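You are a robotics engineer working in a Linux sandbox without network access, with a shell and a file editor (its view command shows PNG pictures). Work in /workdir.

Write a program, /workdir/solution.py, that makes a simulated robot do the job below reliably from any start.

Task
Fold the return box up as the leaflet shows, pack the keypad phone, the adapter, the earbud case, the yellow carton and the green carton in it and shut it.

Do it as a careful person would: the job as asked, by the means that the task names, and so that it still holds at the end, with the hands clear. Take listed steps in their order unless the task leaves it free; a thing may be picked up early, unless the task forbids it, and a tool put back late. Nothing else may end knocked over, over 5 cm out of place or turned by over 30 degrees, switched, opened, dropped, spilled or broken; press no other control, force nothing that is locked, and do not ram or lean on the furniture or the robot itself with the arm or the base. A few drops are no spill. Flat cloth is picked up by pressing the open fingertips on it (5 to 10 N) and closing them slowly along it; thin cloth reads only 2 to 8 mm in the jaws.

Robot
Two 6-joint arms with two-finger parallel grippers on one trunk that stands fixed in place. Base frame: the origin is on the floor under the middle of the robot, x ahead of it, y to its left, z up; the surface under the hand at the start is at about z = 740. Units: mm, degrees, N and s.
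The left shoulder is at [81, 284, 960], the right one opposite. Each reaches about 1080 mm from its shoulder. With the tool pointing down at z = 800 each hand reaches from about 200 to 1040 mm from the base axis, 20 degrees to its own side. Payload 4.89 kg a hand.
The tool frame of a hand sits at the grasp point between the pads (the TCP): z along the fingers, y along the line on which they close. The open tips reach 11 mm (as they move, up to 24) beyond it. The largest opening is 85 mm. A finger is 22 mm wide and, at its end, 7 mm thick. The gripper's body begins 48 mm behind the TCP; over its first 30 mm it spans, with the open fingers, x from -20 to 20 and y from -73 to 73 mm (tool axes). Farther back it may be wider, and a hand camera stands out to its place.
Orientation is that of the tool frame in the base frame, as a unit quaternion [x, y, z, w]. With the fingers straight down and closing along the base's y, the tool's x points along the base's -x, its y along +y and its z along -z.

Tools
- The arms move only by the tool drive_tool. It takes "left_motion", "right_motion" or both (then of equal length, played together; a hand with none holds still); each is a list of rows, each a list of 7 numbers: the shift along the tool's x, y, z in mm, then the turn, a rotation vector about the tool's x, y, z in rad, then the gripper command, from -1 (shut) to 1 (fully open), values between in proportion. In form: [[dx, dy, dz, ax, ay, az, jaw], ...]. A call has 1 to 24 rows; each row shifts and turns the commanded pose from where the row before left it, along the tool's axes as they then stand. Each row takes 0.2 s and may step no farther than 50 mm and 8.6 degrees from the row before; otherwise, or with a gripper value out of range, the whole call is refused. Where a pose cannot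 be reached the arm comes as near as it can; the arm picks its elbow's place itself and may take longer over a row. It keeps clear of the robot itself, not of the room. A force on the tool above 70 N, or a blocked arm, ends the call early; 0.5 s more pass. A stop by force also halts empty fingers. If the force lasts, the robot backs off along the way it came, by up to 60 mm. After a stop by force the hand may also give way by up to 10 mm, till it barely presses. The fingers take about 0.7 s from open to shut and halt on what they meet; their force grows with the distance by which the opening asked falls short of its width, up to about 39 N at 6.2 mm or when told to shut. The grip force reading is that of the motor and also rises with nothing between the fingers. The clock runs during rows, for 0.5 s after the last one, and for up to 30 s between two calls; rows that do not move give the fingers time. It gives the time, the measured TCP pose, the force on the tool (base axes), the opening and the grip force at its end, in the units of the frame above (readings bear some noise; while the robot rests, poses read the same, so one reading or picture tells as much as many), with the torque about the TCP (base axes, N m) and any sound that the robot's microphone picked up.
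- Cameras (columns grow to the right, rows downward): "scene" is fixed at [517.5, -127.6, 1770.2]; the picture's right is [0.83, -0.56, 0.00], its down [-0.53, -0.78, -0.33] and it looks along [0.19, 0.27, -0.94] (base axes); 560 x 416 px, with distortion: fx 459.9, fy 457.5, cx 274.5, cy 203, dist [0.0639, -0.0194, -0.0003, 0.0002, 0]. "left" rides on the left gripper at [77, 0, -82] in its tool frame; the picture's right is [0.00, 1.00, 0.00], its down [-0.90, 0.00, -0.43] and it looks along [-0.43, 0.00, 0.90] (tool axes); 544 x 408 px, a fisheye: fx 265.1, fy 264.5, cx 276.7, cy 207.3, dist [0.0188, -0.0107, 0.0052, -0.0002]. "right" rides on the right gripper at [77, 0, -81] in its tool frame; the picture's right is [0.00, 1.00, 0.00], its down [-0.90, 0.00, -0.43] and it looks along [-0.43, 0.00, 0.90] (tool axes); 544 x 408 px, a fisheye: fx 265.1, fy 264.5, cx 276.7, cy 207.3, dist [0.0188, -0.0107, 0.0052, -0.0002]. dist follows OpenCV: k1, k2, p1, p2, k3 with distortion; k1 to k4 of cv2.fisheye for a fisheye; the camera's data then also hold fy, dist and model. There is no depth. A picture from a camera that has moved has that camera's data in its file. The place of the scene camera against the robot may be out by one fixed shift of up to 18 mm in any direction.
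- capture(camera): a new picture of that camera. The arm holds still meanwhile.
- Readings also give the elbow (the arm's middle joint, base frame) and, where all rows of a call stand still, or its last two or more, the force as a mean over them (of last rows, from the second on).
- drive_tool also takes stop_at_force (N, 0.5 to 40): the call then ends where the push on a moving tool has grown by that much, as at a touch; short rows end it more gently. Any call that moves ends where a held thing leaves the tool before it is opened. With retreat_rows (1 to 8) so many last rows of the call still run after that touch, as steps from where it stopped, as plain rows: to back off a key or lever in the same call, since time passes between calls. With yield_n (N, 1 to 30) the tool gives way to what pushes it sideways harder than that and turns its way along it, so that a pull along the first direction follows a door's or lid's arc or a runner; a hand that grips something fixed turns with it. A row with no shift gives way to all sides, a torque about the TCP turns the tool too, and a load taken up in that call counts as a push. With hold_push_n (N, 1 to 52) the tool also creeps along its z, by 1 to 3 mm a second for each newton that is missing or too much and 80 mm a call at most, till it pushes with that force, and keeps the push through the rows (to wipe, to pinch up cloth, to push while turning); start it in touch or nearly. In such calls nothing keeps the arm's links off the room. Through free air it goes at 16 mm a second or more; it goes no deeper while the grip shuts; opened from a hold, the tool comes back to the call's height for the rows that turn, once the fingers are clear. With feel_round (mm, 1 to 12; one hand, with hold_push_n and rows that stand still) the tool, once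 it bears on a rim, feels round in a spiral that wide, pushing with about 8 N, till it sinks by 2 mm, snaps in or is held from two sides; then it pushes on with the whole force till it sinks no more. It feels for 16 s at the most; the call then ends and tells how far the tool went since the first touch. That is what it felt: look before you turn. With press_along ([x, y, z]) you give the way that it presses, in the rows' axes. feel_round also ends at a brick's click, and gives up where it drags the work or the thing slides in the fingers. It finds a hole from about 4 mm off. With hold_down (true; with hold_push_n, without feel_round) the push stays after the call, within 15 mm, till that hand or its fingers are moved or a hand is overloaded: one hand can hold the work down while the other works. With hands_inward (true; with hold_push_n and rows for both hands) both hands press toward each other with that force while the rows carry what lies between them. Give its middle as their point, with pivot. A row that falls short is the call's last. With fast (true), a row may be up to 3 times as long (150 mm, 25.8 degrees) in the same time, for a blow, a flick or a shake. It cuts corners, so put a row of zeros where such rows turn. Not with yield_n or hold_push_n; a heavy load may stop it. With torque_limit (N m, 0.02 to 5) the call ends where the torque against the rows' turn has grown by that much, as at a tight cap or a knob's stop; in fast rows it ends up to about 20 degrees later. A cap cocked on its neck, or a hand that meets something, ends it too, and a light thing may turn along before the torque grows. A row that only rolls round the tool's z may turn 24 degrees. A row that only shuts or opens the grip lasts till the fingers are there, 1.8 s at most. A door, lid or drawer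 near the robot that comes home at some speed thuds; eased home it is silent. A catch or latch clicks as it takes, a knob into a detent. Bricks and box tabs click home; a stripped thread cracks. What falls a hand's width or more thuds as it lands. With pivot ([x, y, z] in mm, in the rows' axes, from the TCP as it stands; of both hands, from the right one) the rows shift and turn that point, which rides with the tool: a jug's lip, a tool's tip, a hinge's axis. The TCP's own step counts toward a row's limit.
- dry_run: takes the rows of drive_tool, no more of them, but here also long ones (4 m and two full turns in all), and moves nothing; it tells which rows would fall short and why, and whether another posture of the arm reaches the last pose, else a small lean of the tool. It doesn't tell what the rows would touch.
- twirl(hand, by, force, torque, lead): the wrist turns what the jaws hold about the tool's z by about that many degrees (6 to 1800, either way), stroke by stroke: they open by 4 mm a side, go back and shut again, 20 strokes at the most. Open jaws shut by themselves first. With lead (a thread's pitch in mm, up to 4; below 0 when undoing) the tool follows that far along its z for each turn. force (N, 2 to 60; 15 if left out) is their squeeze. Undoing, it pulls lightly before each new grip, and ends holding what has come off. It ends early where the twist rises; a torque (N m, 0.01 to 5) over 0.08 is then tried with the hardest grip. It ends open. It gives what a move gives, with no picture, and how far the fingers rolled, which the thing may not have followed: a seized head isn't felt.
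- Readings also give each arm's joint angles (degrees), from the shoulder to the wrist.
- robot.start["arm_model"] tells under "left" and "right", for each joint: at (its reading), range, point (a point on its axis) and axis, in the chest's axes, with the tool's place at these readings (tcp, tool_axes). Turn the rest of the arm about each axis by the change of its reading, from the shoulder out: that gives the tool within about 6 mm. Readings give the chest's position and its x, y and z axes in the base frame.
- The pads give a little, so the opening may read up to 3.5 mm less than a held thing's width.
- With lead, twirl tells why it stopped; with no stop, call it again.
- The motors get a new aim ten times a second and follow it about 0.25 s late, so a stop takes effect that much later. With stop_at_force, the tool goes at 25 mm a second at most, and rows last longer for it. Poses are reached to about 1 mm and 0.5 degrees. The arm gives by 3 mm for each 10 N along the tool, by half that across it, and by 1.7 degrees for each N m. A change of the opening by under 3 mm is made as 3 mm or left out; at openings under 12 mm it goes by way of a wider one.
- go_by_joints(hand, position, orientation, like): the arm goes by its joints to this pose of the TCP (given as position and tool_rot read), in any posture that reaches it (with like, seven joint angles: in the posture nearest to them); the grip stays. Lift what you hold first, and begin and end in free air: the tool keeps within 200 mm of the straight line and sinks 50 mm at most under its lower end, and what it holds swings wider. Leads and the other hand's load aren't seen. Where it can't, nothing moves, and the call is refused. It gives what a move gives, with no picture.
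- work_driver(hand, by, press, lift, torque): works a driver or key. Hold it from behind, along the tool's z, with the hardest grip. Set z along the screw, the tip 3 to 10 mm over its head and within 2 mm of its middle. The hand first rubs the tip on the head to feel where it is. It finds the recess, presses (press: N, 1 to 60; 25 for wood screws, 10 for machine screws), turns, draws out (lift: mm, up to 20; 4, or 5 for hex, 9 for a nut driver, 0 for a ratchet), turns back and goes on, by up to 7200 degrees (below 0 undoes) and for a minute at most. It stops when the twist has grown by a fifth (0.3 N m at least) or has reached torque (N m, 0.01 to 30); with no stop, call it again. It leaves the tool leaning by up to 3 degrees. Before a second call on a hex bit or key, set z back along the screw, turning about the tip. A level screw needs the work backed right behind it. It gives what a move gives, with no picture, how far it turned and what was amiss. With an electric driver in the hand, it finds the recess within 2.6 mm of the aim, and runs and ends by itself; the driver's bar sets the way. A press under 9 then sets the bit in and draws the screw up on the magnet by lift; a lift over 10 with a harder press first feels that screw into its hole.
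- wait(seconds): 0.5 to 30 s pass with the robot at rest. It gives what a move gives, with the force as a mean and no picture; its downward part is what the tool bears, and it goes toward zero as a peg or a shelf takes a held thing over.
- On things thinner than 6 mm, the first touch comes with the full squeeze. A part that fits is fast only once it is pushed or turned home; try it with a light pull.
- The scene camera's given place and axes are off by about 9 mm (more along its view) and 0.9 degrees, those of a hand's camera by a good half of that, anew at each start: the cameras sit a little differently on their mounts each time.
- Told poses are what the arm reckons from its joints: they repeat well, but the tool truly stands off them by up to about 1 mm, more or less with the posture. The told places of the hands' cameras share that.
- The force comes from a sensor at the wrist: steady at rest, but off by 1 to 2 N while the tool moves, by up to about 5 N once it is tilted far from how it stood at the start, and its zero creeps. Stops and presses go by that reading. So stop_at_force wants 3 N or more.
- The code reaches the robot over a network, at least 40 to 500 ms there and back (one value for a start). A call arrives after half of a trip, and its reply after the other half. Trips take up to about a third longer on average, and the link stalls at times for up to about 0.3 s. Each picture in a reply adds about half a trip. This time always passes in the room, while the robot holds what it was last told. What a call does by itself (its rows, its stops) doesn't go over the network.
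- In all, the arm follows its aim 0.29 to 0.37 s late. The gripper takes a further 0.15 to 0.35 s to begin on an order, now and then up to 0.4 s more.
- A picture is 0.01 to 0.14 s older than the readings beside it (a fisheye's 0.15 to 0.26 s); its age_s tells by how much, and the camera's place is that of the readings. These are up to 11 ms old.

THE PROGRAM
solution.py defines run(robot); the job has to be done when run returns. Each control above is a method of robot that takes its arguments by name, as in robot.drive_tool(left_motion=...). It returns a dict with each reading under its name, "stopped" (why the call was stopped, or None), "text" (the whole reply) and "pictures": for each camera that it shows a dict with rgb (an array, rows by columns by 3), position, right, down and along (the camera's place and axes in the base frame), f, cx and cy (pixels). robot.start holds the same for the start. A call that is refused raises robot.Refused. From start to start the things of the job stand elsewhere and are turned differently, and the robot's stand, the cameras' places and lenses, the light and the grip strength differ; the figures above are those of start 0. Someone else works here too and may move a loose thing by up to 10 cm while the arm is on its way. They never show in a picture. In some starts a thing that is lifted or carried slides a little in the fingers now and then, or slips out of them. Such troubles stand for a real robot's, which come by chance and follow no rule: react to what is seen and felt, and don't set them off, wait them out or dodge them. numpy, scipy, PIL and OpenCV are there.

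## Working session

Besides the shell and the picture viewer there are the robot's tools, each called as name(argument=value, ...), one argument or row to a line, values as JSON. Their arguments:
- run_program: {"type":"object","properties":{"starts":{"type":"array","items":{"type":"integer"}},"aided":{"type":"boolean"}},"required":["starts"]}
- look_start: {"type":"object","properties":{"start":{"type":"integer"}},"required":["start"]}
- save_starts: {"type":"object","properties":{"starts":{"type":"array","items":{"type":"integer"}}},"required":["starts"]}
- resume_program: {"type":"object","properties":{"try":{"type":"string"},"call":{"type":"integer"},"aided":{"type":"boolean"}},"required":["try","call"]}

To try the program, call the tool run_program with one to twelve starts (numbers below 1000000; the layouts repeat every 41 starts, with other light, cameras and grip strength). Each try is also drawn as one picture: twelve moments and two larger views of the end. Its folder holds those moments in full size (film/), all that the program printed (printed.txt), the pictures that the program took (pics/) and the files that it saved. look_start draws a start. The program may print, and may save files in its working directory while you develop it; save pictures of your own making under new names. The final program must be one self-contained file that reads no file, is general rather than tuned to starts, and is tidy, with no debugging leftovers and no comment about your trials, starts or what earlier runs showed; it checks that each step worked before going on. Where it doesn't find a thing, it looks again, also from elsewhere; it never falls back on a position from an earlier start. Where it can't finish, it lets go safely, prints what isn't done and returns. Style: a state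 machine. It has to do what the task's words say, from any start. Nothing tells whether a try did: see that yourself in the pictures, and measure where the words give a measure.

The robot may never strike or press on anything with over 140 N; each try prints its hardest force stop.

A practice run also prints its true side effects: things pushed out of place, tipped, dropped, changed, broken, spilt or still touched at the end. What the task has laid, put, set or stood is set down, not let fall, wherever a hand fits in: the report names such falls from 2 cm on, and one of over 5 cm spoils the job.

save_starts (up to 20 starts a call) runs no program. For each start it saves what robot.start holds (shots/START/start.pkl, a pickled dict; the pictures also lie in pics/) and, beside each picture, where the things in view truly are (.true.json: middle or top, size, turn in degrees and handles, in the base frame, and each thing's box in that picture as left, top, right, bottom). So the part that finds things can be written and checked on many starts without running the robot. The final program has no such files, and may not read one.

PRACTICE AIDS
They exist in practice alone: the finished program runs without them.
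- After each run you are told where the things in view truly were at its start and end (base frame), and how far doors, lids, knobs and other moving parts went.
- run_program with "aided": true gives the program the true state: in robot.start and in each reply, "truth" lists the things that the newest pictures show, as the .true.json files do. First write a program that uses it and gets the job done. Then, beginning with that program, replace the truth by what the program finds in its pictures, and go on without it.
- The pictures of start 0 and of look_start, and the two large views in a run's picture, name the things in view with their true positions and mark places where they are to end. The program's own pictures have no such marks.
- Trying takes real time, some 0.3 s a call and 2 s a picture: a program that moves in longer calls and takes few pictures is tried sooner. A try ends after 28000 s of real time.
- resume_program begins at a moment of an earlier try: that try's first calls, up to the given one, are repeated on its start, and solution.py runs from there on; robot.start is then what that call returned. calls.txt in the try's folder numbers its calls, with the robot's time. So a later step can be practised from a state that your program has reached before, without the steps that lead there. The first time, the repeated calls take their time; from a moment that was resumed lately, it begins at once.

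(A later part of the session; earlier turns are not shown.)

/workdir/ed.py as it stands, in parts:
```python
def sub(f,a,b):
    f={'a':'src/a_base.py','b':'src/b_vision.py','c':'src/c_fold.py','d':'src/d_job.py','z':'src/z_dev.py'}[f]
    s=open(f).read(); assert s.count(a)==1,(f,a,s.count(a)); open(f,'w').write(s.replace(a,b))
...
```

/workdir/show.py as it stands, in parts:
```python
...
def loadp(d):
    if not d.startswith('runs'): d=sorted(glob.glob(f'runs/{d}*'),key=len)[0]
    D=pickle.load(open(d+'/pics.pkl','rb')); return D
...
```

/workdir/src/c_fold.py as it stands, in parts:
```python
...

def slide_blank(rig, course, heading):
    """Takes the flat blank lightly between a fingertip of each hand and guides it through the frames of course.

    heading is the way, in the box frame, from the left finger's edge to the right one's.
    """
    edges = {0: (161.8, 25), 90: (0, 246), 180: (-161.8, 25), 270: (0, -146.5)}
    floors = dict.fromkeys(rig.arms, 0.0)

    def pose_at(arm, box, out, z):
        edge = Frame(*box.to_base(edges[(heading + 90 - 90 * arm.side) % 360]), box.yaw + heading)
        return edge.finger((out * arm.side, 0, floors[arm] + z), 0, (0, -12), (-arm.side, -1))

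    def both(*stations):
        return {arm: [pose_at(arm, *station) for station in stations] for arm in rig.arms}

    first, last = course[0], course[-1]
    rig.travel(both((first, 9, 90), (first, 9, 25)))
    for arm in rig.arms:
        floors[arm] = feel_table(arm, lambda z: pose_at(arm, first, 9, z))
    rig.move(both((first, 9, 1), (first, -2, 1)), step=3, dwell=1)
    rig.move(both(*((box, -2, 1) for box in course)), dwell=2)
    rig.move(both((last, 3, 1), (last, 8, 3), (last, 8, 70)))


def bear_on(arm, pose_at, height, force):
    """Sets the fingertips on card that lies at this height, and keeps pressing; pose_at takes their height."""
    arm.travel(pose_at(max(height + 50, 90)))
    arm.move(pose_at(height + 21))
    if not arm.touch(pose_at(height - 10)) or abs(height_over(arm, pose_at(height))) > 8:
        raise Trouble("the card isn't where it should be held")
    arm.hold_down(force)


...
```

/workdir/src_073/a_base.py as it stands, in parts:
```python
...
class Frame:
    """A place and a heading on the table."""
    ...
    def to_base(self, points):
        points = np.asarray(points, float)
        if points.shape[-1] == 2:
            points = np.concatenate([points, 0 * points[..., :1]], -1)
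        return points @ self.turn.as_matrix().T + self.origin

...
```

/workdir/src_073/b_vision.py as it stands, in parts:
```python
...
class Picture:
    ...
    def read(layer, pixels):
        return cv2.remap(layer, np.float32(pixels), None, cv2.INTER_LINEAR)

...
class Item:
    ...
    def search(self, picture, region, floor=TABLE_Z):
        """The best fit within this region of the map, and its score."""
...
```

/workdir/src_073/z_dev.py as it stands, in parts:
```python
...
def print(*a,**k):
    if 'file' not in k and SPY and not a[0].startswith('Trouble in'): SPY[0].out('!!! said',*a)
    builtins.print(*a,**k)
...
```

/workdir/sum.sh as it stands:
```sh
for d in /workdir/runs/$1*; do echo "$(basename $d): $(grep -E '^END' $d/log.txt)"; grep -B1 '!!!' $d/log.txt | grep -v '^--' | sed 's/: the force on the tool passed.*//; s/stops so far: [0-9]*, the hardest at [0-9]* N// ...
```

run_program(
  starts=[136,167,171,181,186,196,202,204],
  aided=true,
)

```text
start 136: the program ran to its end; ended at 979 s after 531 calls; force stops 0; side effects: none; picture: runs/075_start136/film.png
truly, at the start (base frame, mm): return box middle [639.0, -25.0, 741.0], turned 120.0 degrees; keypad phone middle [560.0, -276.0, 748.0], turned -67.0 degrees; return box inside top [637.0, -26.0, 743.0], turned 120.0 degrees; adapter middle [798.0, 176.0, 749.0], turned -131.0 degrees; earbud case middle [716.0, 250.0, 749.0], turned 1.0 degrees; yellow carton middle [726.0, -275.0, 749.0], turned -172.0 degrees; green carton middle [549.0, 192.0, 748.0], turned 76.0 degrees; return box left back ear middle [638.0, -188.0, 741.0], turned to 0.0 degrees (shut 90.0, open 0.0); return box left lid wing middle [565.0, -219.0, 741.0], turned to 0.0 degrees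 (shut 90.0, open 0.0); return box left side middle [709.0, -149.0, 741.0], turned to 0.0 degrees (shut 90.0, open 0.0); return box back wall middle [568.0, -65.0, 741.0], turned to -0.0 degrees (shut 90.0, open 0.0); return box lid middle [502.0, -102.0, 741.0], turned to -0.0 degrees (shut 90.0, open 0.0); return box left front ear middle [781.0, -108.0, 741.0], turned to -0.0 degrees (shut 90.0, open 0.0); return box lid flap middle [439.0, -138.0, 741.0], turned to 0.0 degrees (shut 90.0, open 0.0); return box right front ear middle [641.0, 139.0, 741.0], turned to 0.0 degrees (shut 90.0, open 0.0); return box front wall middle [709.0, 15.0, 741.0], turned to -0.0 degrees (shut 90.0, open 0.0)
truly, at the end (base frame, mm): return box middle [628.0, 0.0, 741.0], turned -91.0 degrees; keypad phone middle [654.0, -48.0, 751.0], turned -1.0 degrees; return box inside top [630.0, 0.0, 743.0], turned -91.0 degrees; adapter middle [603.0, -3.0, 752.0], turned 179.0 degrees; earbud case middle [602.0, -70.0, 752.0], turned -91.0 degrees; yellow carton middle [658.0, 57.0, 752.0], turned 179.0 degrees; green carton middle [606.0, 66.0, 751.0], turned -1.0 degrees; return box right side middle [626.0, -122.0, 762.0], turned to 89.9 degrees (shut 90.0, open 0.0); return box left side middle [630.0, 121.0, 762.0], turned to 90.0 degrees (shut 90.0, open 0.0); return box right lid wing middle [631.0, -115.0, 768.0], turned to 98.9 degrees (shut 90.0, open 0.0); return box left lid wing middle [634.0, 114.0, 768.0], turned to 98.8 degrees (shut 90.0, open 0.0); return box right back ear middle [684.0, -99.0, 762.0], turned to 89.3 degrees (shut 90.0, open 0.0); return box left back ear middle [687.0, 97.0, 762.0], turned to 89.3 degrees (shut 90.0, open 0.0); return box wall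 top middle [570.0, 0.0, 783.0], turned to 82.4 degrees (shut 90.0, open 0.0); return box lid middle [635.0, -1.0, 783.0], turned to 92.6 degrees (shut 90.0, open 0.0); return box lid flap middle [579.0, 0.0, 767.0], turned to 86.6 degrees (shut 90.0, open 0.0)
truly, parts that move: return box left back ear turns from 90 (shut) to 0 (open) degrees: 0 at the start, -76.8 to 159 on the way, 89.3 at the end; return box left lid wing turns from 90 (shut) to 0 (open) degrees: 0 at the start, 0 to 172 on the way, 98.8 at the end; return box left side turns from 90 (shut) to 0 (open) degrees: 0 at the start, 0 to 160.2 on the way, 90 at the end; return box back wall turns from 90 (shut) to 0 (open) degrees: -0 at the start, -0.1 to 90.6 on the way, 86.9 at the end; return box lid turns from 90 (shut) to 0 (open) degrees: -0 at the start, -0.2 to 92.6 on the way, 92.6 at the end; return box left front ear turns from 90 (shut) to 0 (open) degrees: -0 at the start, -76.9 to 157.8 on the way, 89.5 at the end; return box lid flap turns from 90 (shut) to 0 (open) degrees: 0 at the start, 0 to 107.1 on the way, 86.6 at the end; return box right front ear turns from 90 (shut) to 0 (open) degrees: 0 at the start, -78 to 157.2 on the way, 89.5 at the end
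Trouble in clearing room for the blank: the green carton isn't squarely in the fingers
Trouble in clearing room for the blank: the green carton isn't where it was
The box is folded, packed and shut.

start 167: the program ran to its end; ended at 896 s after 426 calls; force stops 0; side effects: none; picture: runs/075_start167/film.png
truly, at the start (base frame, mm): return box middle [774.0, -126.0, 741.0], turned -104.0 degrees; keypad phone middle [771.0, -413.0, 748.0], turned -79.0 degrees; return box inside top [776.0, -126.0, 743.0], turned -104.0 degrees; adapter middle [882.0, 188.0, 749.0], turned -85.0 degrees; earbud case middle [889.0, 78.0, 749.0], turned -6.0 degrees; yellow carton middle [830.0, -327.0, 749.0], turned 122.0 degrees; green carton middle [675.0, 118.0, 748.0], turned 93.0 degrees; return box right front ear middle [660.0, -244.0, 741.0], turned to 0.0 degrees (shut 90.0, open 0.0); return box left front ear middle [728.0, 32.0, 741.0], turned to 0.0 degrees (shut 90.0, open 0.0); return box inner wall middle [650.0, -95.0, 741.0], turned to -0.0 degrees (shut 90.0, open 0.0); return box wall top middle [672.0, -100.0, 741.0], turned to -0.0 degrees (shut 90.0, open 0.0); return box front wall middle [695.0, -106.0, 741.0], turned to -0.0 degrees (shut 90.0, open 0.0); return box left side middle [808.0, 12.0, 741.0], turned to 0.0 degrees (shut 90.0, open 0.0); return box right side middle [740.0, -264.0, 741.0], turned to 0.0 degrees (shut 90.0, open 0.0); return box left back ear middle [887.0, -7.0, 741.0], turned to 0.0 degrees (shut 90.0, open 0.0)
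truly, at the end (base frame, mm): return box middle [705.0, 1.0, 741.0], turned -91.0 degrees; keypad phone middle [731.0, -48.0, 751.0], turned -1.0 degrees; return box inside top [707.0, 1.0, 743.0], turned -91.0 degrees; adapter middle [683.0, -1.0, 752.0], turned -1.0 degrees; earbud case middle [683.0, -71.0, 752.0], turned -91.0 degrees; yellow carton middle [734.0, 54.0, 752.0], turned 179.0 degrees; green carton middle [684.0, 68.0, 751.0], turned 179.0 degrees; return box left side middle [707.0, 122.0, 762.0], turned to 91.2 degrees (shut 90.0, open 0.0); return box right side middle [704.0, -120.0, 762.0], turned to 91.5 degrees (shut 90.0, open 0.0); return box left lid wing middle [711.0, 116.0, 768.0], turned to 99.2 degrees (shut 90.0, open 0.0); return box right lid wing middle [709.0, -113.0, 768.0], turned to 99.2 degrees (shut 90.0, open 0.0); return box left back ear middle [764.0, 98.0, 761.0], turned to 89.4 degrees (shut 90.0, open 0.0); return box right back ear middle [762.0, -97.0, 761.0], turned to 89.4 degrees (shut 90.0, open 0.0); return box wall top middle [648.0, 2.0, 783.0], turned to 82.9 degrees (shut 90.0, open 0.0); return box front wall middle [645.0, 2.0, 762.0], turned to 89.3 degrees (shut 90.0, open 0.0); return box lid flap middle [656.0, 2.0, 767.0], turned to 86.6 degrees (shut 90.0, open 0.0)
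truly, parts that move: return box right front ear turns from 90 (shut) to 0 (open) degrees: 0 at the start, -77.7 to 153.3 on the way, 89.5 at the end; return box left front ear turns from 90 (shut) to 0 (open) degrees: 0 at the start, -78.2 to 157 on the way, 89.5 at the end; return box inner wall turns from 90 (shut) to 0 (open) degrees: -0 at the start, -0 to 108.4 on the way, 96.1 at the end; return box wall top turns from 90 (shut) to 0 (open) degrees: -0 at the start, -0 to 99.3 on the way, 82.9 at the end; return box front wall turns from 90 (shut) to 0 (open) degrees: -0 at the start, -0 to 92.7 on the way, 89.3 at the end; return box left side turns from 90 (shut) to 0 (open) degrees: 0 at the start, 0 to 160.6 on the way, 91.2 at the end; return box right side turns from 90 (shut) to 0 (open) degrees: 0 at the start, 0 to 160.4 on the way, 91.5 at the end; return box left back ear turns from 90 (shut) to 0 (open) degrees: 0 at the start, -78.1 to 157.1 on the way, 89.4 at the end
The box is folded, packed and shut.

start 171: the program ran to its end; ended at 841 s after 410 calls; force stops 0; side effects: none; picture: runs/075_start171/film.png
truly, at the start (base frame, mm): return box middle [773.0, -42.0, 741.0], turned -74.0 degrees; keypad phone middle [733.0, -299.0, 748.0], turned 73.0 degrees; return box inside top [775.0, -42.0, 743.0], turned -74.0 degrees; adapter middle [961.0, 221.0, 749.0], turned 138.0 degrees; earbud case middle [799.0, 191.0, 749.0], turned -176.0 degrees; yellow carton middle [884.0, -337.0, 749.0], turned 141.0 degrees; green carton middle [689.0, 193.0, 748.0], turned 3.0 degrees; return box right front ear middle [732.0, -201.0, 741.0], turned to 0.0 degrees (shut 90.0, open 0.0); return box inner wall middle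 [649.0, -77.0, 741.0], turned to -0.0 degrees (shut 90.0, open 0.0); return box wall top middle [672.0, -71.0, 741.0], turned to -0.0 degrees (shut 90.0, open 0.0); return box right side middle [812.0, -179.0, 741.0], turned to 0.0 degrees (shut 90.0, open 0.0); return box front wall middle [695.0, -64.0, 741.0], turned to -0.0 degrees (shut 90.0, open 0.0); return box left side middle [734.0, 95.0, 741.0], turned to 0.0 degrees (shut 90.0, open 0.0); return box left back ear middle [812.0, 116.0, 741.0], turned to 0.0 degrees (shut 90.0, open 0.0); return box left front ear middle [654.0, 72.0, 741.0], turned to 0.0 degrees (shut 90.0, open 0.0); return box right back ear middle [889.0, -156.0, 741.0], turned to 0.0 degrees (shut 90.0, open 0.0)
truly, at the end (base frame, mm): return box middle [706.0, 0.0, 741.0], turned -90.0 degrees; keypad phone middle [733.0, -53.0, 751.0], turned 0.0 degrees; return box inside top [708.0, 0.0, 743.0], turned -90.0 degrees; adapter middle [685.0, -4.0, 752.0], turned 179.0 degrees; earbud case middle [683.0, -74.0, 752.0], turned -90.0 degrees; yellow carton middle [735.0, 52.0, 752.0], turned 180.0 degrees; green carton middle [685.0, 66.0, 751.0], turned 0.0 degrees; return box left side middle [706.0, 121.0, 762.0], turned to 90.7 degrees (shut 90.0, open 0.0); return box right side middle [706.0, -121.0, 762.0], turned to 91.6 degrees (shut 90.0, open 0.0); return box left lid wing middle [711.0, 114.0, 768.0], turned to 99.0 degrees (shut 90.0, open 0.0); return box right lid wing middle [711.0, -115.0, 768.0], turned to 99.0 degrees (shut 90.0, open 0.0); return box left back ear middle [764.0, 98.0, 762.0], turned to 89.3 degrees (shut 90.0, open 0.0); return box right back ear middle [764.0, -98.0, 761.0], turned to 89.4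 degrees (shut 90.0, open 0.0); return box wall top middle [649.0, 0.0, 783.0], turned to 81.7 degrees (shut 90.0, open 0.0); return box front wall middle [645.0, 0.0, 762.0], turned to 89.3 degrees (shut 90.0, open 0.0); return box lid flap middle [657.0, 0.0, 767.0], turned to 86.5 degrees (shut 90.0, open 0.0)
truly, parts that move: return box right front ear turns from 90 (shut) to 0 (open) degrees: 0 at the start, -77.1 to 157 on the way, 89.5 at the end; return box inner wall turns from 90 (shut) to 0 (open) degrees: -0 at the start, -0 to 106.6 on the way, 97.2 at the end; return box wall top turns from 90 (shut) to 0 (open) degrees: -0 at the start, -0.4 to 99.5 on the way, 81.7 at the end; return box right side turns from 90 (shut) to 0 (open) degrees: 0 at the start, 0 to 160.2 on the way, 91.6 at the end; return box front wall turns from 90 (shut) to 0 (open) degrees: -0 at the start, -0 to 92.3 on the way, 89.3 at the end; return box left side turns from 90 (shut) to 0 (open) degrees: 0 at the start, 0 to 160.6 on the way, 90.7 at the end; return box left back ear turns from 90 (shut) to 0 (open) degrees: 0 at the start, -78.1 to 156.8 on the way, 89.3 at the end; return box left front ear turns from 90 (shut) to 0 (open) degrees: 0 at the start, -78.2 to 155.9 on the way, 89.5 at the end
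The box is folded, packed and shut.

start 181: the program ran to its end; ended at 758 s after 413 calls; force stops 0; side effects: none; picture: runs/075_start181/film.png
truly, at the start (base frame, mm): return box middle [794.0, -7.0, 741.0], turned -102.0 degrees; keypad phone middle [748.0, -390.0, 748.0], turned -46.0 degrees; return box inside top [796.0, -7.0, 743.0], turned -102.0 degrees; adapter middle [747.0, 331.0, 749.0], turned 13.0 degrees; earbud case middle [940.0, 326.0, 749.0], turned -56.0 degrees; yellow carton middle [944.0, -270.0, 749.0], turned 98.0 degrees; green carton middle [951.0, 241.0, 748.0], turned 127.0 degrees; return box left front ear middle [743.0, 149.0, 741.0], turned to 0.0 degrees (shut 90.0, open 0.0); return box left side middle [824.0, 132.0, 741.0], turned to 0.0 degrees (shut 90.0, open 0.0); return box inner wall middle [669.0, 20.0, 741.0], turned to -0.0 degrees (shut 90.0, open 0.0); return box right front ear middle [683.0, -128.0, 741.0], turned to 0.0 degrees (shut 90.0, open 0.0); return box wall top middle [691.0, 15.0, 741.0], turned to -0.0 degrees (shut 90.0, open 0.0); return box front wall middle [715.0, 10.0, 741.0], turned to -0.0 degrees (shut 90.0, open 0.0); return box right side middle [764.0, -146.0, 741.0], turned to 0.0 degrees (shut 90.0, open 0.0); return box left back ear middle [903.0, 114.0, 741.0], turned to 0.0 degrees (shut 90.0, open 0.0); return box right back ear middle [843.0, -163.0, 741.0], turned to 0.0 degrees (shut 90.0, open 0.0)
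truly, at the end (base frame, mm): return box middle [706.0, 1.0, 741.0], turned -90.0 degrees; keypad phone middle [732.0, -48.0, 751.0], turned 0.0 degrees; return box inside top [707.0, 1.0, 743.0], turned -90.0 degrees; adapter middle [683.0, -2.0, 752.0], turned 0.0 degrees; earbud case middle [683.0, -70.0, 752.0], turned -90.0 degrees; yellow carton middle [735.0, 55.0, 752.0], turned 180.0 degrees; green carton middle [684.0, 68.0, 751.0], turned 180.0 degrees; return box left side middle [706.0, 122.0, 762.0], turned to 90.0 degrees (shut 90.0, open 0.0); return box right side middle [705.0, -121.0, 762.0], turned to 90.0 degrees (shut 90.0, open 0.0); return box left lid wing middle [711.0, 116.0, 768.0], turned to 98.3 degrees (shut 90.0, open 0.0); return box right lid wing middle [710.0, -114.0, 768.0], turned to 98.4 degrees (shut 90.0, open 0.0); return box left back ear middle [763.0, 99.0, 762.0], turned to 89.3 degrees (shut 90.0, open 0.0); return box right back ear middle [763.0, -98.0, 762.0], turned to 89.3 degrees (shut 90.0, open 0.0); return box wall top middle [648.0, 1.0, 783.0], turned to 82.1 degrees (shut 90.0, open 0.0); return box front wall middle [645.0, 1.0, 762.0], turned to 89.3 degrees (shut 90.0, open 0.0); return box lid flap middle [656.0, 1.0, 767.0], turned to 86.6 degrees (shut 90.0, open 0.0)
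truly, parts that move: return box left front ear turns from 90 (shut) to 0 (open) degrees: 0 at the start, -77.1 to 155.9 on the way, 89.5 at the end; return box left side turns from 90 (shut) to 0 (open) degrees: 0 at the start, 0 to 160.3 on the way, 90 at the end; return box inner wall turns from 90 (shut) to 0 (open) degrees: -0 at the start, -0 to 108.8 on the way, 96.8 at the end; return box right front ear turns from 90 (shut) to 0 (open) degrees: 0 at the start, -77.3 to 155.7 on the way, 89.5 at the end; return box wall top turns from 90 (shut) to 0 (open) degrees: -0 at the start, -0 to 98.1 on the way, 82.1 at the end; return box front wall turns from 90 (shut) to 0 (open) degrees: -0 at the start, -0 to 93.1 on the way, 89.3 at the end; return box right side turns from 90 (shut) to 0 (open) degrees: 0 at the start, 0 to 160.3 on the way, 90 at the end; return box left back ear turns from 90 (shut) to 0 (open) degrees: 0 at the start, -77.1 to 157 on the way, 89.3 at the end
The box is folded, packed and shut.

start 186: the program ran to its end; ended at 824 s after 435 calls; force stops 0; side effects: none; picture: runs/075_start186/film.png
truly, at the start (base frame, mm): return box middle [745.0, 30.0, 741.0], turned -95.0 degrees; keypad phone middle [725.0, -177.0, 748.0], turned -107.0 degrees; return box inside top [746.0, 30.0, 743.0], turned -95.0 degrees; adapter middle [986.0, 198.0, 749.0], turned -57.0 degrees; earbud case middle [654.0, 332.0, 749.0], turned -2.0 degrees; yellow carton middle [874.0, -213.0, 749.0], turned 141.0 degrees; green carton middle [896.0, 379.0, 748.0], turned -178.0 degrees; return box right front ear middle [650.0, -104.0, 741.0], turned to 0.0 degrees (shut 90.0, open 0.0); return box right side middle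 [732.0, -111.0, 741.0], turned to 0.0 degrees (shut 90.0, open 0.0); return box right back ear middle [812.0, -118.0, 741.0], turned to 0.0 degrees (shut 90.0, open 0.0); return box front wall middle [664.0, 37.0, 741.0], turned to -0.0 degrees (shut 90.0, open 0.0); return box wall top middle [640.0, 39.0, 741.0], turned to -0.0 degrees (shut 90.0, open 0.0); return box inner wall middle [617.0, 42.0, 741.0], turned to -0.0 degrees (shut 90.0, open 0.0); return box back wall middle [826.0, 23.0, 741.0], turned to -0.0 degrees (shut 90.0, open 0.0); return box right lid wing middle [892.0, -115.0, 741.0], turned to 0.0 degrees (shut 90.0, open 0.0); return box lid middle [901.0, 16.0, 741.0], turned to -0.0 degrees (shut 90.0, open 0.0)
truly, at the end (base frame, mm): return box middle [704.0, 4.0, 741.0], turned -88.0 degrees; keypad phone middle [733.0, -44.0, 751.0], turned -178.0 degrees; return box inside top [706.0, 4.0, 743.0], turned -88.0 degrees; adapter middle [683.0, 0.0, 752.0], turned 2.0 degrees; earbud case middle [682.0, -68.0, 752.0], turned -89.0 degrees; yellow carton middle [733.0, 57.0, 752.0], turned -178.0 degrees; green carton middle [681.0, 70.0, 751.0], turned -179.0 degrees; return box left side middle [701.0, 125.0, 762.0], turned to 90.7 degrees (shut 90.0, open 0.0); return box left lid wing middle [706.0, 118.0, 768.0], turned to 98.8 degrees (shut 90.0, open 0.0); return box right side middle [708.0, -118.0, 762.0], turned to 90.8 degrees (shut 90.0, open 0.0); return box right lid wing middle [712.0, -111.0, 768.0], turned to 98.8 degrees (shut 90.0, open 0.0); return box left back ear middle [759.0, 103.0, 762.0], turned to 89.3 degrees (shut 90.0, open 0.0); return box right back ear middle [764.0, -93.0, 762.0], turned to 89.3 degrees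 (shut 90.0, open 0.0); return box wall top middle [647.0, 2.0, 783.0], turned to 81.7 degrees (shut 90.0, open 0.0); return box lid flap middle [655.0, 2.0, 767.0], turned to 86.5 degrees (shut 90.0, open 0.0); return box front wall middle [644.0, 2.0, 762.0], turned to 89.3 degrees (shut 90.0, open 0.0)
truly, parts that move: return box right front ear turns from 90 (shut) to 0 (open) degrees: 0 at the start, -77.9 to 155.9 on the way, 89.5 at the end; return box right side turns from 90 (shut) to 0 (open) degrees: 0 at the start, 0 to 160.5 on the way, 90.8 at the end; return box right back ear turns from 90 (shut) to 0 (open) degrees: 0 at the start, -77.8 to 156.7 on the way, 89.3 at the end; return box front wall turns from 90 (shut) to 0 (open) degrees: -0 at the start, -0.1 to 92.5 on the way, 89.3 at the end; return box wall top turns from 90 (shut) to 0 (open) degrees: -0 at the start, -0.5 to 98.9 on the way, 81.7 at the end; return box inner wall turns from 90 (shut) to 0 (open) degrees: -0 at the start, -0 to 109 on the way, 97.2 at the end; return box back wall turns from 90 (shut) to 0 (open) degrees: -0 at the start, -0.1 to 90.6 on the way, 86.9 at the end; return box right lid wing turns from 90 (shut) to 0 (open) degrees: 0 at the start, 0 to 172 on the way, 98.8 at the end
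Trouble in clearing room for the blank: the yellow carton isn't squarely in the fingers
Trouble in clearing room for the blank: the yellow carton isn't where it was
The box is folded, packed and shut.

start 196: the program ran to its end; ended at 715 s after 428 calls; force stops 0; side effects: none; picture: runs/075_start196/film.png
truly, at the start (base frame, mm): return box middle [775.0, -87.0, 741.0], turned -87.0 degrees; keypad phone middle [681.0, -302.0, 748.0], turned 166.0 degrees; return box inside top [777.0, -87.0, 743.0], turned -87.0 degrees; adapter middle [834.0, 284.0, 749.0], turned 14.0 degrees; earbud case middle [773.0, 188.0, 749.0], turned -149.0 degrees; yellow carton middle [988.0, -294.0, 749.0], turned 43.0 degrees; green carton middle [999.0, 141.0, 748.0], turned 115.0 degrees; return box right front ear middle [701.0, -234.0, 741.0], turned to 0.0 degrees (shut 90.0, open 0.0); return box left front ear middle [685.0, 50.0, 741.0], turned to 0.0 degrees (shut 90.0, open 0.0); return box inner wall middle [647.0, -95.0, 741.0], turned to -0.0 degrees (shut 90.0, open 0.0); return box left side middle [767.0, 55.0, 741.0], turned to 0.0 degrees (shut 90.0, open 0.0); return box wall top middle [671.0, -93.0, 741.0], turned to -0.0 degrees (shut 90.0, open 0.0); return box front wall middle [694.0, -92.0, 741.0], turned to -0.0 degrees (shut 90.0, open 0.0); return box right side middle [784.0, -229.0, 741.0], turned to 0.0 degrees (shut 90.0, open 0.0); return box left back ear middle [848.0, 59.0, 741.0], turned to 0.0 degrees (shut 90.0, open 0.0); return box left lid wing middle [927.0, 54.0, 741.0], turned to 0.0 degrees (shut 90.0, open 0.0)
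truly, at the end (base frame, mm): return box middle [704.0, 1.0, 741.0], turned -91.0 degrees; keypad phone middle [730.0, -49.0, 751.0], turned 179.0 degrees; return box inside top [705.0, 1.0, 743.0], turned -91.0 degrees; adapter middle [681.0, -2.0, 752.0], turned -1.0 degrees; earbud case middle [680.0, -70.0, 752.0], turned -91.0 degrees; yellow carton middle [735.0, 57.0, 752.0], turned -1.0 degrees; green carton middle [684.0, 68.0, 751.0], turned 179.0 degrees; return box left side middle [706.0, 123.0, 762.0], turned to 89.8 degrees (shut 90.0, open 0.0); return box right side middle [702.0, -120.0, 762.0], turned to 89.4 degrees (shut 90.0, open 0.0); return box left lid wing middle [710.0, 116.0, 768.0], turned to 98.1 degrees (shut 90.0, open 0.0); return box right lid wing middle [706.0, -114.0, 768.0], turned to 98.0 degrees (shut 90.0, open 0.0); return box right back ear middle [760.0, -98.0, 762.0], turned to 89.3 degrees (shut 90.0, open 0.0); return box left back ear middle [763.0, 99.0, 762.0], turned to 89.3 degrees (shut 90.0, open 0.0); return box wall top middle [646.0, 2.0, 783.0], turned to 80.9 degrees (shut 90.0, open 0.0); return box front wall middle [643.0, 2.0, 762.0], turned to 89.3 degrees (shut 90.0, open 0.0); return box lid flap middle [654.0, 2.0, 767.0], turned to 86.5 degrees (shut 90.0, open 0.0)
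truly, parts that move: return box right front ear turns from 90 (shut) to 0 (open) degrees: 0 at the start, -78.4 to 158 on the way, 89.5 at the end; return box left front ear turns from 90 (shut) to 0 (open) degrees: 0 at the start, -78.1 to 158.6 on the way, 89.5 at the end; return box inner wall turns from 90 (shut) to 0 (open) degrees: -0 at the start, -0 to 109 on the way, 98 at the end; return box left side turns from 90 (shut) to 0 (open) degrees: 0 at the start, 0 to 160.6 on the way, 89.8 at the end; return box wall top turns from 90 (shut) to 0 (open) degrees: -0 at the start, -0.1 to 93.5 on the way, 80.9 at the end; return box front wall turns from 90 (shut) to 0 (open) degrees: -0 at the start, -0.1 to 93.7 on the way, 89.3 at the end; return box right side turns from 90 (shut) to 0 (open) degrees: 0 at the start, 0 to 160.7 on the way, 89.4 at the end; return box left back ear turns from 90 (shut) to 0 (open) degrees: 0 at the start, -78.1 to 155.8 on the way, 89.3 at the end
The box is folded, packed and shut.

start 202: the program ran to its end; ended at 774 s after 415 calls; force stops 0; side effects: none; picture: runs/075_start202/film.png
truly, at the start (base frame, mm): return box middle [650.0, -139.0, 741.0], turned -74.0 degrees; keypad phone middle [651.0, -415.0, 748.0], turned -82.0 degrees; return box inside top [652.0, -138.0, 743.0], turned -74.0 degrees; adapter middle [555.0, 224.0, 749.0], turned 52.0 degrees; earbud case middle [657.0, 227.0, 749.0], turned -74.0 degrees; yellow carton middle [834.0, -313.0, 749.0], turned -49.0 degrees; green carton middle [855.0, 168.0, 748.0], turned 153.0 degrees; return box right front ear middle [610.0, -298.0, 741.0], turned to 0.0 degrees (shut 90.0, open 0.0); return box right side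 middle [690.0, -275.0, 741.0], turned to 0.0 degrees (shut 90.0, open 0.0); return box left back ear middle [689.0, 20.0, 741.0], turned to 0.0 degrees (shut 90.0, open 0.0); return box inner wall middle [527.0, -174.0, 741.0], turned to -0.0 degrees (shut 90.0, open 0.0); return box wall top middle [549.0, -168.0, 741.0], turned to -0.0 degrees (shut 90.0, open 0.0); return box left lid wing middle [767.0, 32.0, 741.0], turned to 0.0 degrees (shut 90.0, open 0.0); return box front wall middle [572.0, -161.0, 741.0], turned to -0.0 degrees (shut 90.0, open 0.0); return box left side middle [611.0, -2.0, 741.0], turned to 0.0 degrees (shut 90.0, open 0.0); return box right back ear middle [767.0, -253.0, 741.0], turned to 0.0 degrees (shut 90.0, open 0.0)
truly, at the end (base frame, mm): return box middle [627.0, 0.0, 741.0], turned -91.0 degrees; keypad phone middle [652.0, -48.0, 751.0], turned -1.0 degrees; return box inside top [629.0, 0.0, 743.0], turned -91.0 degrees; adapter middle [608.0, -3.0, 752.0], turned -2.0 degrees; earbud case middle [603.0, -71.0, 752.0], turned -91.0 degrees; yellow carton middle [656.0, 55.0, 752.0], turned -1.0 degrees; green carton middle [609.0, 67.0, 751.0], turned 179.0 degrees; return box right side middle [625.0, -121.0, 762.0], turned to 89.9 degrees (shut 90.0, open 0.0); return box left side middle [630.0, 122.0, 762.0], turned to 90.0 degrees (shut 90.0, open 0.0); return box right lid wing middle [630.0, -115.0, 768.0], turned to 98.2 degrees (shut 90.0, open 0.0); return box left lid wing middle [634.0, 115.0, 768.0], turned to 98.2 degrees (shut 90.0, open 0.0); return box right back ear middle [683.0, -99.0, 762.0], turned to 89.3 degrees (shut 90.0, open 0.0); return box left back ear middle [687.0, 97.0, 762.0], turned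 to 89.3 degrees (shut 90.0, open 0.0); return box wall top middle [570.0, 2.0, 783.0], turned to 81.6 degrees (shut 90.0, open 0.0); return box lid middle [635.0, 0.0, 783.0], turned to 92.8 degrees (shut 90.0, open 0.0); return box lid flap middle [578.0, 1.0, 767.0], turned to 86.5 degrees (shut 90.0, open 0.0)
truly, parts that move: return box right front ear turns from 90 (shut) to 0 (open) degrees: 0 at the start, -77.8 to 156.1 on the way, 89.5 at the end; return box right side turns from 90 (shut) to 0 (open) degrees: 0 at the start, 0 to 160.5 on the way, 89.9 at the end; return box left back ear turns from 90 (shut) to 0 (open) degrees: 0 at the start, -77.9 to 155.5 on the way, 89.3 at the end; return box inner wall turns from 90 (shut) to 0 (open) degrees: -0 at the start, -0 to 108.1 on the way, 97.3 at the end; return box wall top turns from 90 (shut) to 0 (open) degrees: -0 at the start, -0 to 98 on the way, 81.6 at the end; return box left lid wing turns from 90 (shut) to 0 (open) degrees: 0 at the start, 0 to 172 on the way, 98.2 at the end; return box front wall turns from 90 (shut) to 0 (open) degrees: -0 at the start, -0 to 93.2 on the way, 89.3 at the end; return box left side turns from 90 (shut) to 0 (open) degrees: 0 at the start, 0 to 160.5 on the way, 90 at the end
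Trouble in clearing room for the blank: the yellow carton isn't squarely in the fingers
The box is folded, packed and shut.

start 204: the program ran to its end; ended at 897 s after 429 calls; force stops 0; side effects: none; picture: runs/075_start204/film.png
truly, at the start (base frame, mm): return box middle [757.0, -115.0, 741.0], turned -74.0 degrees; keypad phone middle [809.0, -440.0, 748.0], turned 104.0 degrees; return box inside top [759.0, -115.0, 743.0], turned -74.0 degrees; adapter middle [958.0, 135.0, 749.0], turned 130.0 degrees; earbud case middle [866.0, 136.0, 749.0], turned -50.0 degrees; yellow carton middle [915.0, -326.0, 749.0], turned -10.0 degrees; green carton middle [713.0, 146.0, 748.0], turned -163.0 degrees; return box left front ear middle [639.0, -2.0, 741.0], turned to 0.0 degrees (shut 90.0, open 0.0); return box left side middle [718.0, 21.0, 741.0], turned to 0.0 degrees (shut 90.0, open 0.0); return box inner wall middle [634.0, -151.0, 741.0], turned to -0.0 degrees (shut 90.0, open 0.0); return box right front ear middle [717.0, -275.0, 741.0], turned to 0.0 degrees (shut 90.0, open 0.0); return box wall top middle [656.0, -145.0, 741.0], turned to -0.0 degrees (shut 90.0, open 0.0); return box left back ear middle [796.0, 43.0, 741.0], turned to 0.0 degrees (shut 90.0, open 0.0); return box front wall middle [679.0, -138.0, 741.0], turned to -0.0 degrees (shut 90.0, open 0.0); return box left lid wing middle [874.0, 56.0, 741.0], turned to 0.0 degrees (shut 90.0, open 0.0); return box right side middle [797.0, -252.0, 741.0], turned to 0.0 degrees (shut 90.0, open 0.0)
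truly, at the end (base frame, mm): return box middle [705.0, 1.0, 741.0], turned -91.0 degrees; keypad phone middle [731.0, -50.0, 751.0], turned 179.0 degrees; return box inside top [706.0, 1.0, 743.0], turned -91.0 degrees; adapter middle [683.0, -2.0, 752.0], turned 179.0 degrees; earbud case middle [680.0, -70.0, 752.0], turned -90.0 degrees; yellow carton middle [735.0, 54.0, 752.0], turned -1.0 degrees; green carton middle [683.0, 67.0, 751.0], turned 179.0 degrees; return box right side middle [703.0, -120.0, 762.0], turned to 90.8 degrees (shut 90.0, open 0.0); return box left side middle [706.0, 122.0, 762.0], turned to 90.7 degrees (shut 90.0, open 0.0); return box right lid wing middle [708.0, -114.0, 768.0], turned to 99.2 degrees (shut 90.0, open 0.0); return box left lid wing middle [711.0, 115.0, 768.0], turned to 99.2 degrees (shut 90.0, open 0.0); return box right back ear middle [761.0, -98.0, 762.0], turned to 89.3 degrees (shut 90.0, open 0.0); return box left back ear middle [763.0, 98.0, 762.0], turned to 89.3 degrees (shut 90.0, open 0.0); return box wall top middle [647.0, 2.0, 783.0], turned to 83.4 degrees (shut 90.0, open 0.0); return box front wall middle [644.0, 2.0, 762.0], turned to 89.3 degrees (shut 90.0, open 0.0); return box lid flap middle [655.0, 1.0, 767.0], turned to 86.6 degrees (shut 90.0, open 0.0)
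truly, parts that move: return box left front ear turns from 90 (shut) to 0 (open) degrees: 0 at the start, -77.1 to 158.1 on the way, 89.5 at the end; return box left side turns from 90 (shut) to 0 (open) degrees: 0 at the start, 0 to 160.2 on the way, 90.7 at the end; return box inner wall turns from 90 (shut) to 0 (open) degrees: -0 at the start, -0.1 to 109.6 on the way, 95.5 at the end; return box right front ear turns from 90 (shut) to 0 (open) degrees: 0 at the start, -77.6 to 156.4 on the way, 89.5 at the end; return box wall top turns from 90 (shut) to 0 (open) degrees: -0 at the start, -0.5 to 98.9 on the way, 83.4 at the end; return box left back ear turns from 90 (shut) to 0 (open) degrees: 0 at the start, -77 to 157.5 on the way, 89.3 at the end; return box front wall turns from 90 (shut) to 0 (open) degrees: -0 at the start, -0 to 93 on the way, 89.3 at the end; return box left lid wing turns from 90 (shut) to 0 (open) degrees: 0 at the start, 0 to 172 on the way, 99.2 at the end
Trouble in packing the things: the keypad phone isn't squarely in the fingers
The box is folded, packed and shut.
```

```bash
cd /workdir; ./sum.sh 075 8; for d in runs/075*; do echo "$(basename $d) $(grep tuck_flap $d/log.txt | grep -E ' [lr]\[' | sed -n '5,10p' | sed -E 's/.*tuck_flap +([lr])\[[^ ]+ ([^ ]+) ([^]]+)\] F\[[^ ]+ [^ ]+ ([^]]+)\] w0/\1 z\3 F\4/; s/box.*//; s/(LBE|RBE|LLW|RLW|FW|LF|LS|RS)=[0-9]+//g; s/stopped in row.*one//' | cut -c1-30 | tr -s ' ' | tr '\n' '|')"; done
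```

```text
075_start136: END 978.8 BW=86 FW=89 IW=97 L=93 LBE=88 LF=87 LFE=90 LLW=100 LS=90 RBE=90 RFE=90 RLW=100 RS=90 WT=82
157 [269] grip  l[-101.7 -212.1 24.2] F[0.3 0.3 0.2] w0  
!!! the green carton isn't squarely in the fingers
164 [279] look left24 
!!! the green carton isn't where it was
531 [979] withdraw  r[380.7 -61.6 240.1] F[-0.8 -0.6 0.0] w0  
!!! said The box is folded, packed and shut.
075_start167: END 896.0 BW=86 FW=90 IW=97 L=93 LBE=88 LF=87 LFE=90 LLW=100 LS=92 RBE=90 RFE=90 RLW=100 RS=92 WT=82
426 [896] withdraw  r[382.2 -141.0 240.5] F[0.3 -0.2 -0.7] w0  
!!! said The box is folded, packed and shut.
075_start171: END 840.3 BW=87 FW=90 IW=98 L=93 LBE=89 LF=87 LFE=90 LLW=100 LS=92 RBE=89 RFE=90 RLW=100 RS=92 WT=81
410 [840] withdraw  r[380.2 -143.6 239.5] F[-0.1 1.7 -0.3] w0   box[-1.0 2.2]0.0
!!! said The box is folded, packed and shut.
075_start181: END 758.0 BW=87 FW=90 IW=97 L=93 LBE=89 LF=87 LFE=90 LLW=98 LS=89 RBE=90 RFE=90 RLW=98 RS=89 WT=82
413 [758] withdraw  r[380.7 -142.7 240.3] F[-0.6 1.0 0.0] w0  LLW=98 box[-0.3 2.2]0.1
!!! said The box is folded, packed and shut.
075_start186: END 824.4 BW=86 FW=89 IW=98 L=93 LBE=89 LF=86 LFE=90 LLW=100 LS=91 RBE=90 RFE=90 RLW=100 RS=91 WT=81
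61 [99] grip  r[230.2 151.0 26.5] F[0.2 -0.1 -0.3] w0  
!!! the yellow carton isn't squarely in the fingers
68 [110] look right13 
!!! the yellow carton isn't where it was
435 [824] withdraw  r[378.9 -155.9 240.6] F[-0.5 0.1 -0.4] w0  
!!! said The box is folded, packed and shut.
075_start196: END 714.9 BW=86 FW=90 IW=98 L=93 LBE=89 LF=87 LFE=89 LLW=99 LS=90 RBE=90 RFE=89 RLW=99 RS=90 WT=81
428 [715] withdraw  r[382.4 -137.2 239.4] F[0.4 0.0 -0.7] w0  
!!! said The box is folded, packed and shut.
075_start202: END 774.3 BW=87 FW=90 IW=98 L=93 LBE=89 LF=86 LFE=89 LLW=98 LS=90 RBE=90 RFE=89 RLW=98 RS=90 WT=81
48 [77] grip  r[218.3 129.5 26.7] F[-0.3 0.1 0.6] w0  
!!! the yellow carton isn't squarely in the fingers
415 [774] withdraw  r[381.0 -57.9 238.5] F[0.2 0.1 -0.1] w0  LLW=98
!!! said The box is folded, packed and shut.
075_start204: END 896.8 BW=86 FW=89 IW=96 L=93 LBE=88 LF=87 LFE=90 LLW=100 LS=90 RBE=90 RFE=90 RLW=100 RS=90 WT=83
304 [641] grip  r[438.8 112.5 25.9] F[0.6 0.4 0.2] w0  
!!! the keypad phone isn't squarely in the fingers
429 [897] withdraw  r[381.6 -139.6 240.9] F[0.1 0.7 0.1] w0  
!!! said The box is folded, packed and shut.
075_start136 r z73.0 F13.6 BW=86 L=82 |l z104.4 F0.5 L=84 |l z94.8 F1.1 |l z67.8 F4.5 L=93 |r z147.2 F0.0 |l z103.8 F-0.1 |
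075_start167 r z73.1 F10.8 BW=86 L=79 |l z103.8 F-0.1 L=82 |l z94.1 F0.0 |l z68.2 F5.7 L=93 |r z147.0 F-0.6 |l z103.8 F-0.5 |
075_start171 r z72.9 F11.7 BW=85 L=81 |l z103.5 F0.7 |l z94.2 F1.0 |l z68.4 F7.6 BW=87 L=93 |r z148.1 F-0.7 |l z103.7 F0.8 |
075_start181 r z72.7 F12.5 BW=85 L=80 |l z104.1 F1.0 L=82 |l z94.0 F1.3 |l z68.2 F6.1 BW=87 L=93 |r z146.9 F0.2 |l z103.8 F1.1 |
075_start186 r z73.3 F12.5 BW=86 L=80 |l z104.4 F-1.4 L=83 |l z94.1 F-0.8 |l z68.2 F5.4 L=93 |r z146.8 F-0.9 |l z104.3 F-0.6 |
075_start196 r z73.1 F11.5 BW=86 L=78|l z103.6 F-1.9 L=81 |l z93.5 F-1.7 |l z68.3 F4.6 L=93 |r z146.7 F-0.6 |l z103.7 F-2.0 |
075_start202 r z72.7 F10.6 BW=85 L=80 |l z104.3 F-0.4 |l z94.5 F0.4 |l z68.6 F5.7 BW=87 L=93 |r z147.6 F-0.2 |l z103.7 F-0.7 |
075_start204 r z73.0 F11.1 BW=86 L=80 |l z103.5 F-0.7 L=83 |l z93.7 F-0.3 |l z67.8 F5.4 L=93 |r z147.4 F-0.5 |l z103.3 F-0.2 |
```

```bash
cd /workdir && cat > e4.py <<'E'
from show import *
import re
for d in sorted(glob.glob('runs/'+sys.argv[1]+'*')):
    L=open(d+'/log.txt').read().split('\n'); D=loadp(d)
    for i,l in enumerate(L):
        m=re.match(r"!!! the (.*) isn't squarely",l)
        if not m: continue
        n=int(L[i-1].split()[0]); tcp=np.array(re.search(r'[lr]\[([^\]]+)\]',L[i-1])[1].split(),float)
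        seen=[(p['n'],t['centre'],p['box']) for p in D['pics'] for t in p['truth'] or [] if t['name']==m[1]]
        b=[s for s in seen if s[0]<n][-1]; a=[s for s in seen if s[0]>n][0]
        print(d[5:],m[1],'grip at',Frame(*b[2]).to_base(tcp)[:2].round(),'truth at my last look',b[1][:2],'truth at next look',a[1][:2])
E
python e4.py 075
```

```text
075_start136 green carton grip at [524. 240.] truth at my last look [523.0, 239.0] truth at next look [617.0, 257.0]
075_start186 yellow carton grip at [ 874. -212.] truth at my last look [874.0, -213.0] truth at next look [815.0, -277.0]
075_start202 yellow carton grip at [ 834. -313.] truth at my last look [834.0, -313.0] truth at next look [774.0, -351.0]
075_start204 keypad phone grip at [ 809. -440.] truth at my last look [809.0, -440.0] truth at next look [752.0, -479.0]
```

```bash
cd /workdir && python - <<'E'
from ed import *
s=open('src/c_fold.py').read()
i=s.index('def slide_blank'); j=s.index('def bear_on')
s=s[:i]+s[i:j].replace('both(','paths(')+s[j:]
open('src/c_fold.py','w').write(s)
E
python build.py final && rm -rf src_076 && cp -r src src_076 && awk 'length>120' solution.py; grep -n 'paths(' solution.py; md5sum solution.py
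```

```text
687:    def paths(*stations):
691:    rig.travel(paths((first, 9, 90), (first, 9, 25)))
694:    rig.move(paths((first, 9, 1), (first, -2, 1)), step=3, dwell=1)
695:    rig.move(paths(*((box, -2, 1) for box in course)), dwell=2)
696:    rig.move(paths((last, 3, 1), (last, 8, 3), (last, 8, 70)))
f6b20d825ae5646cfbb6e9caacffbab4  solution.py
```

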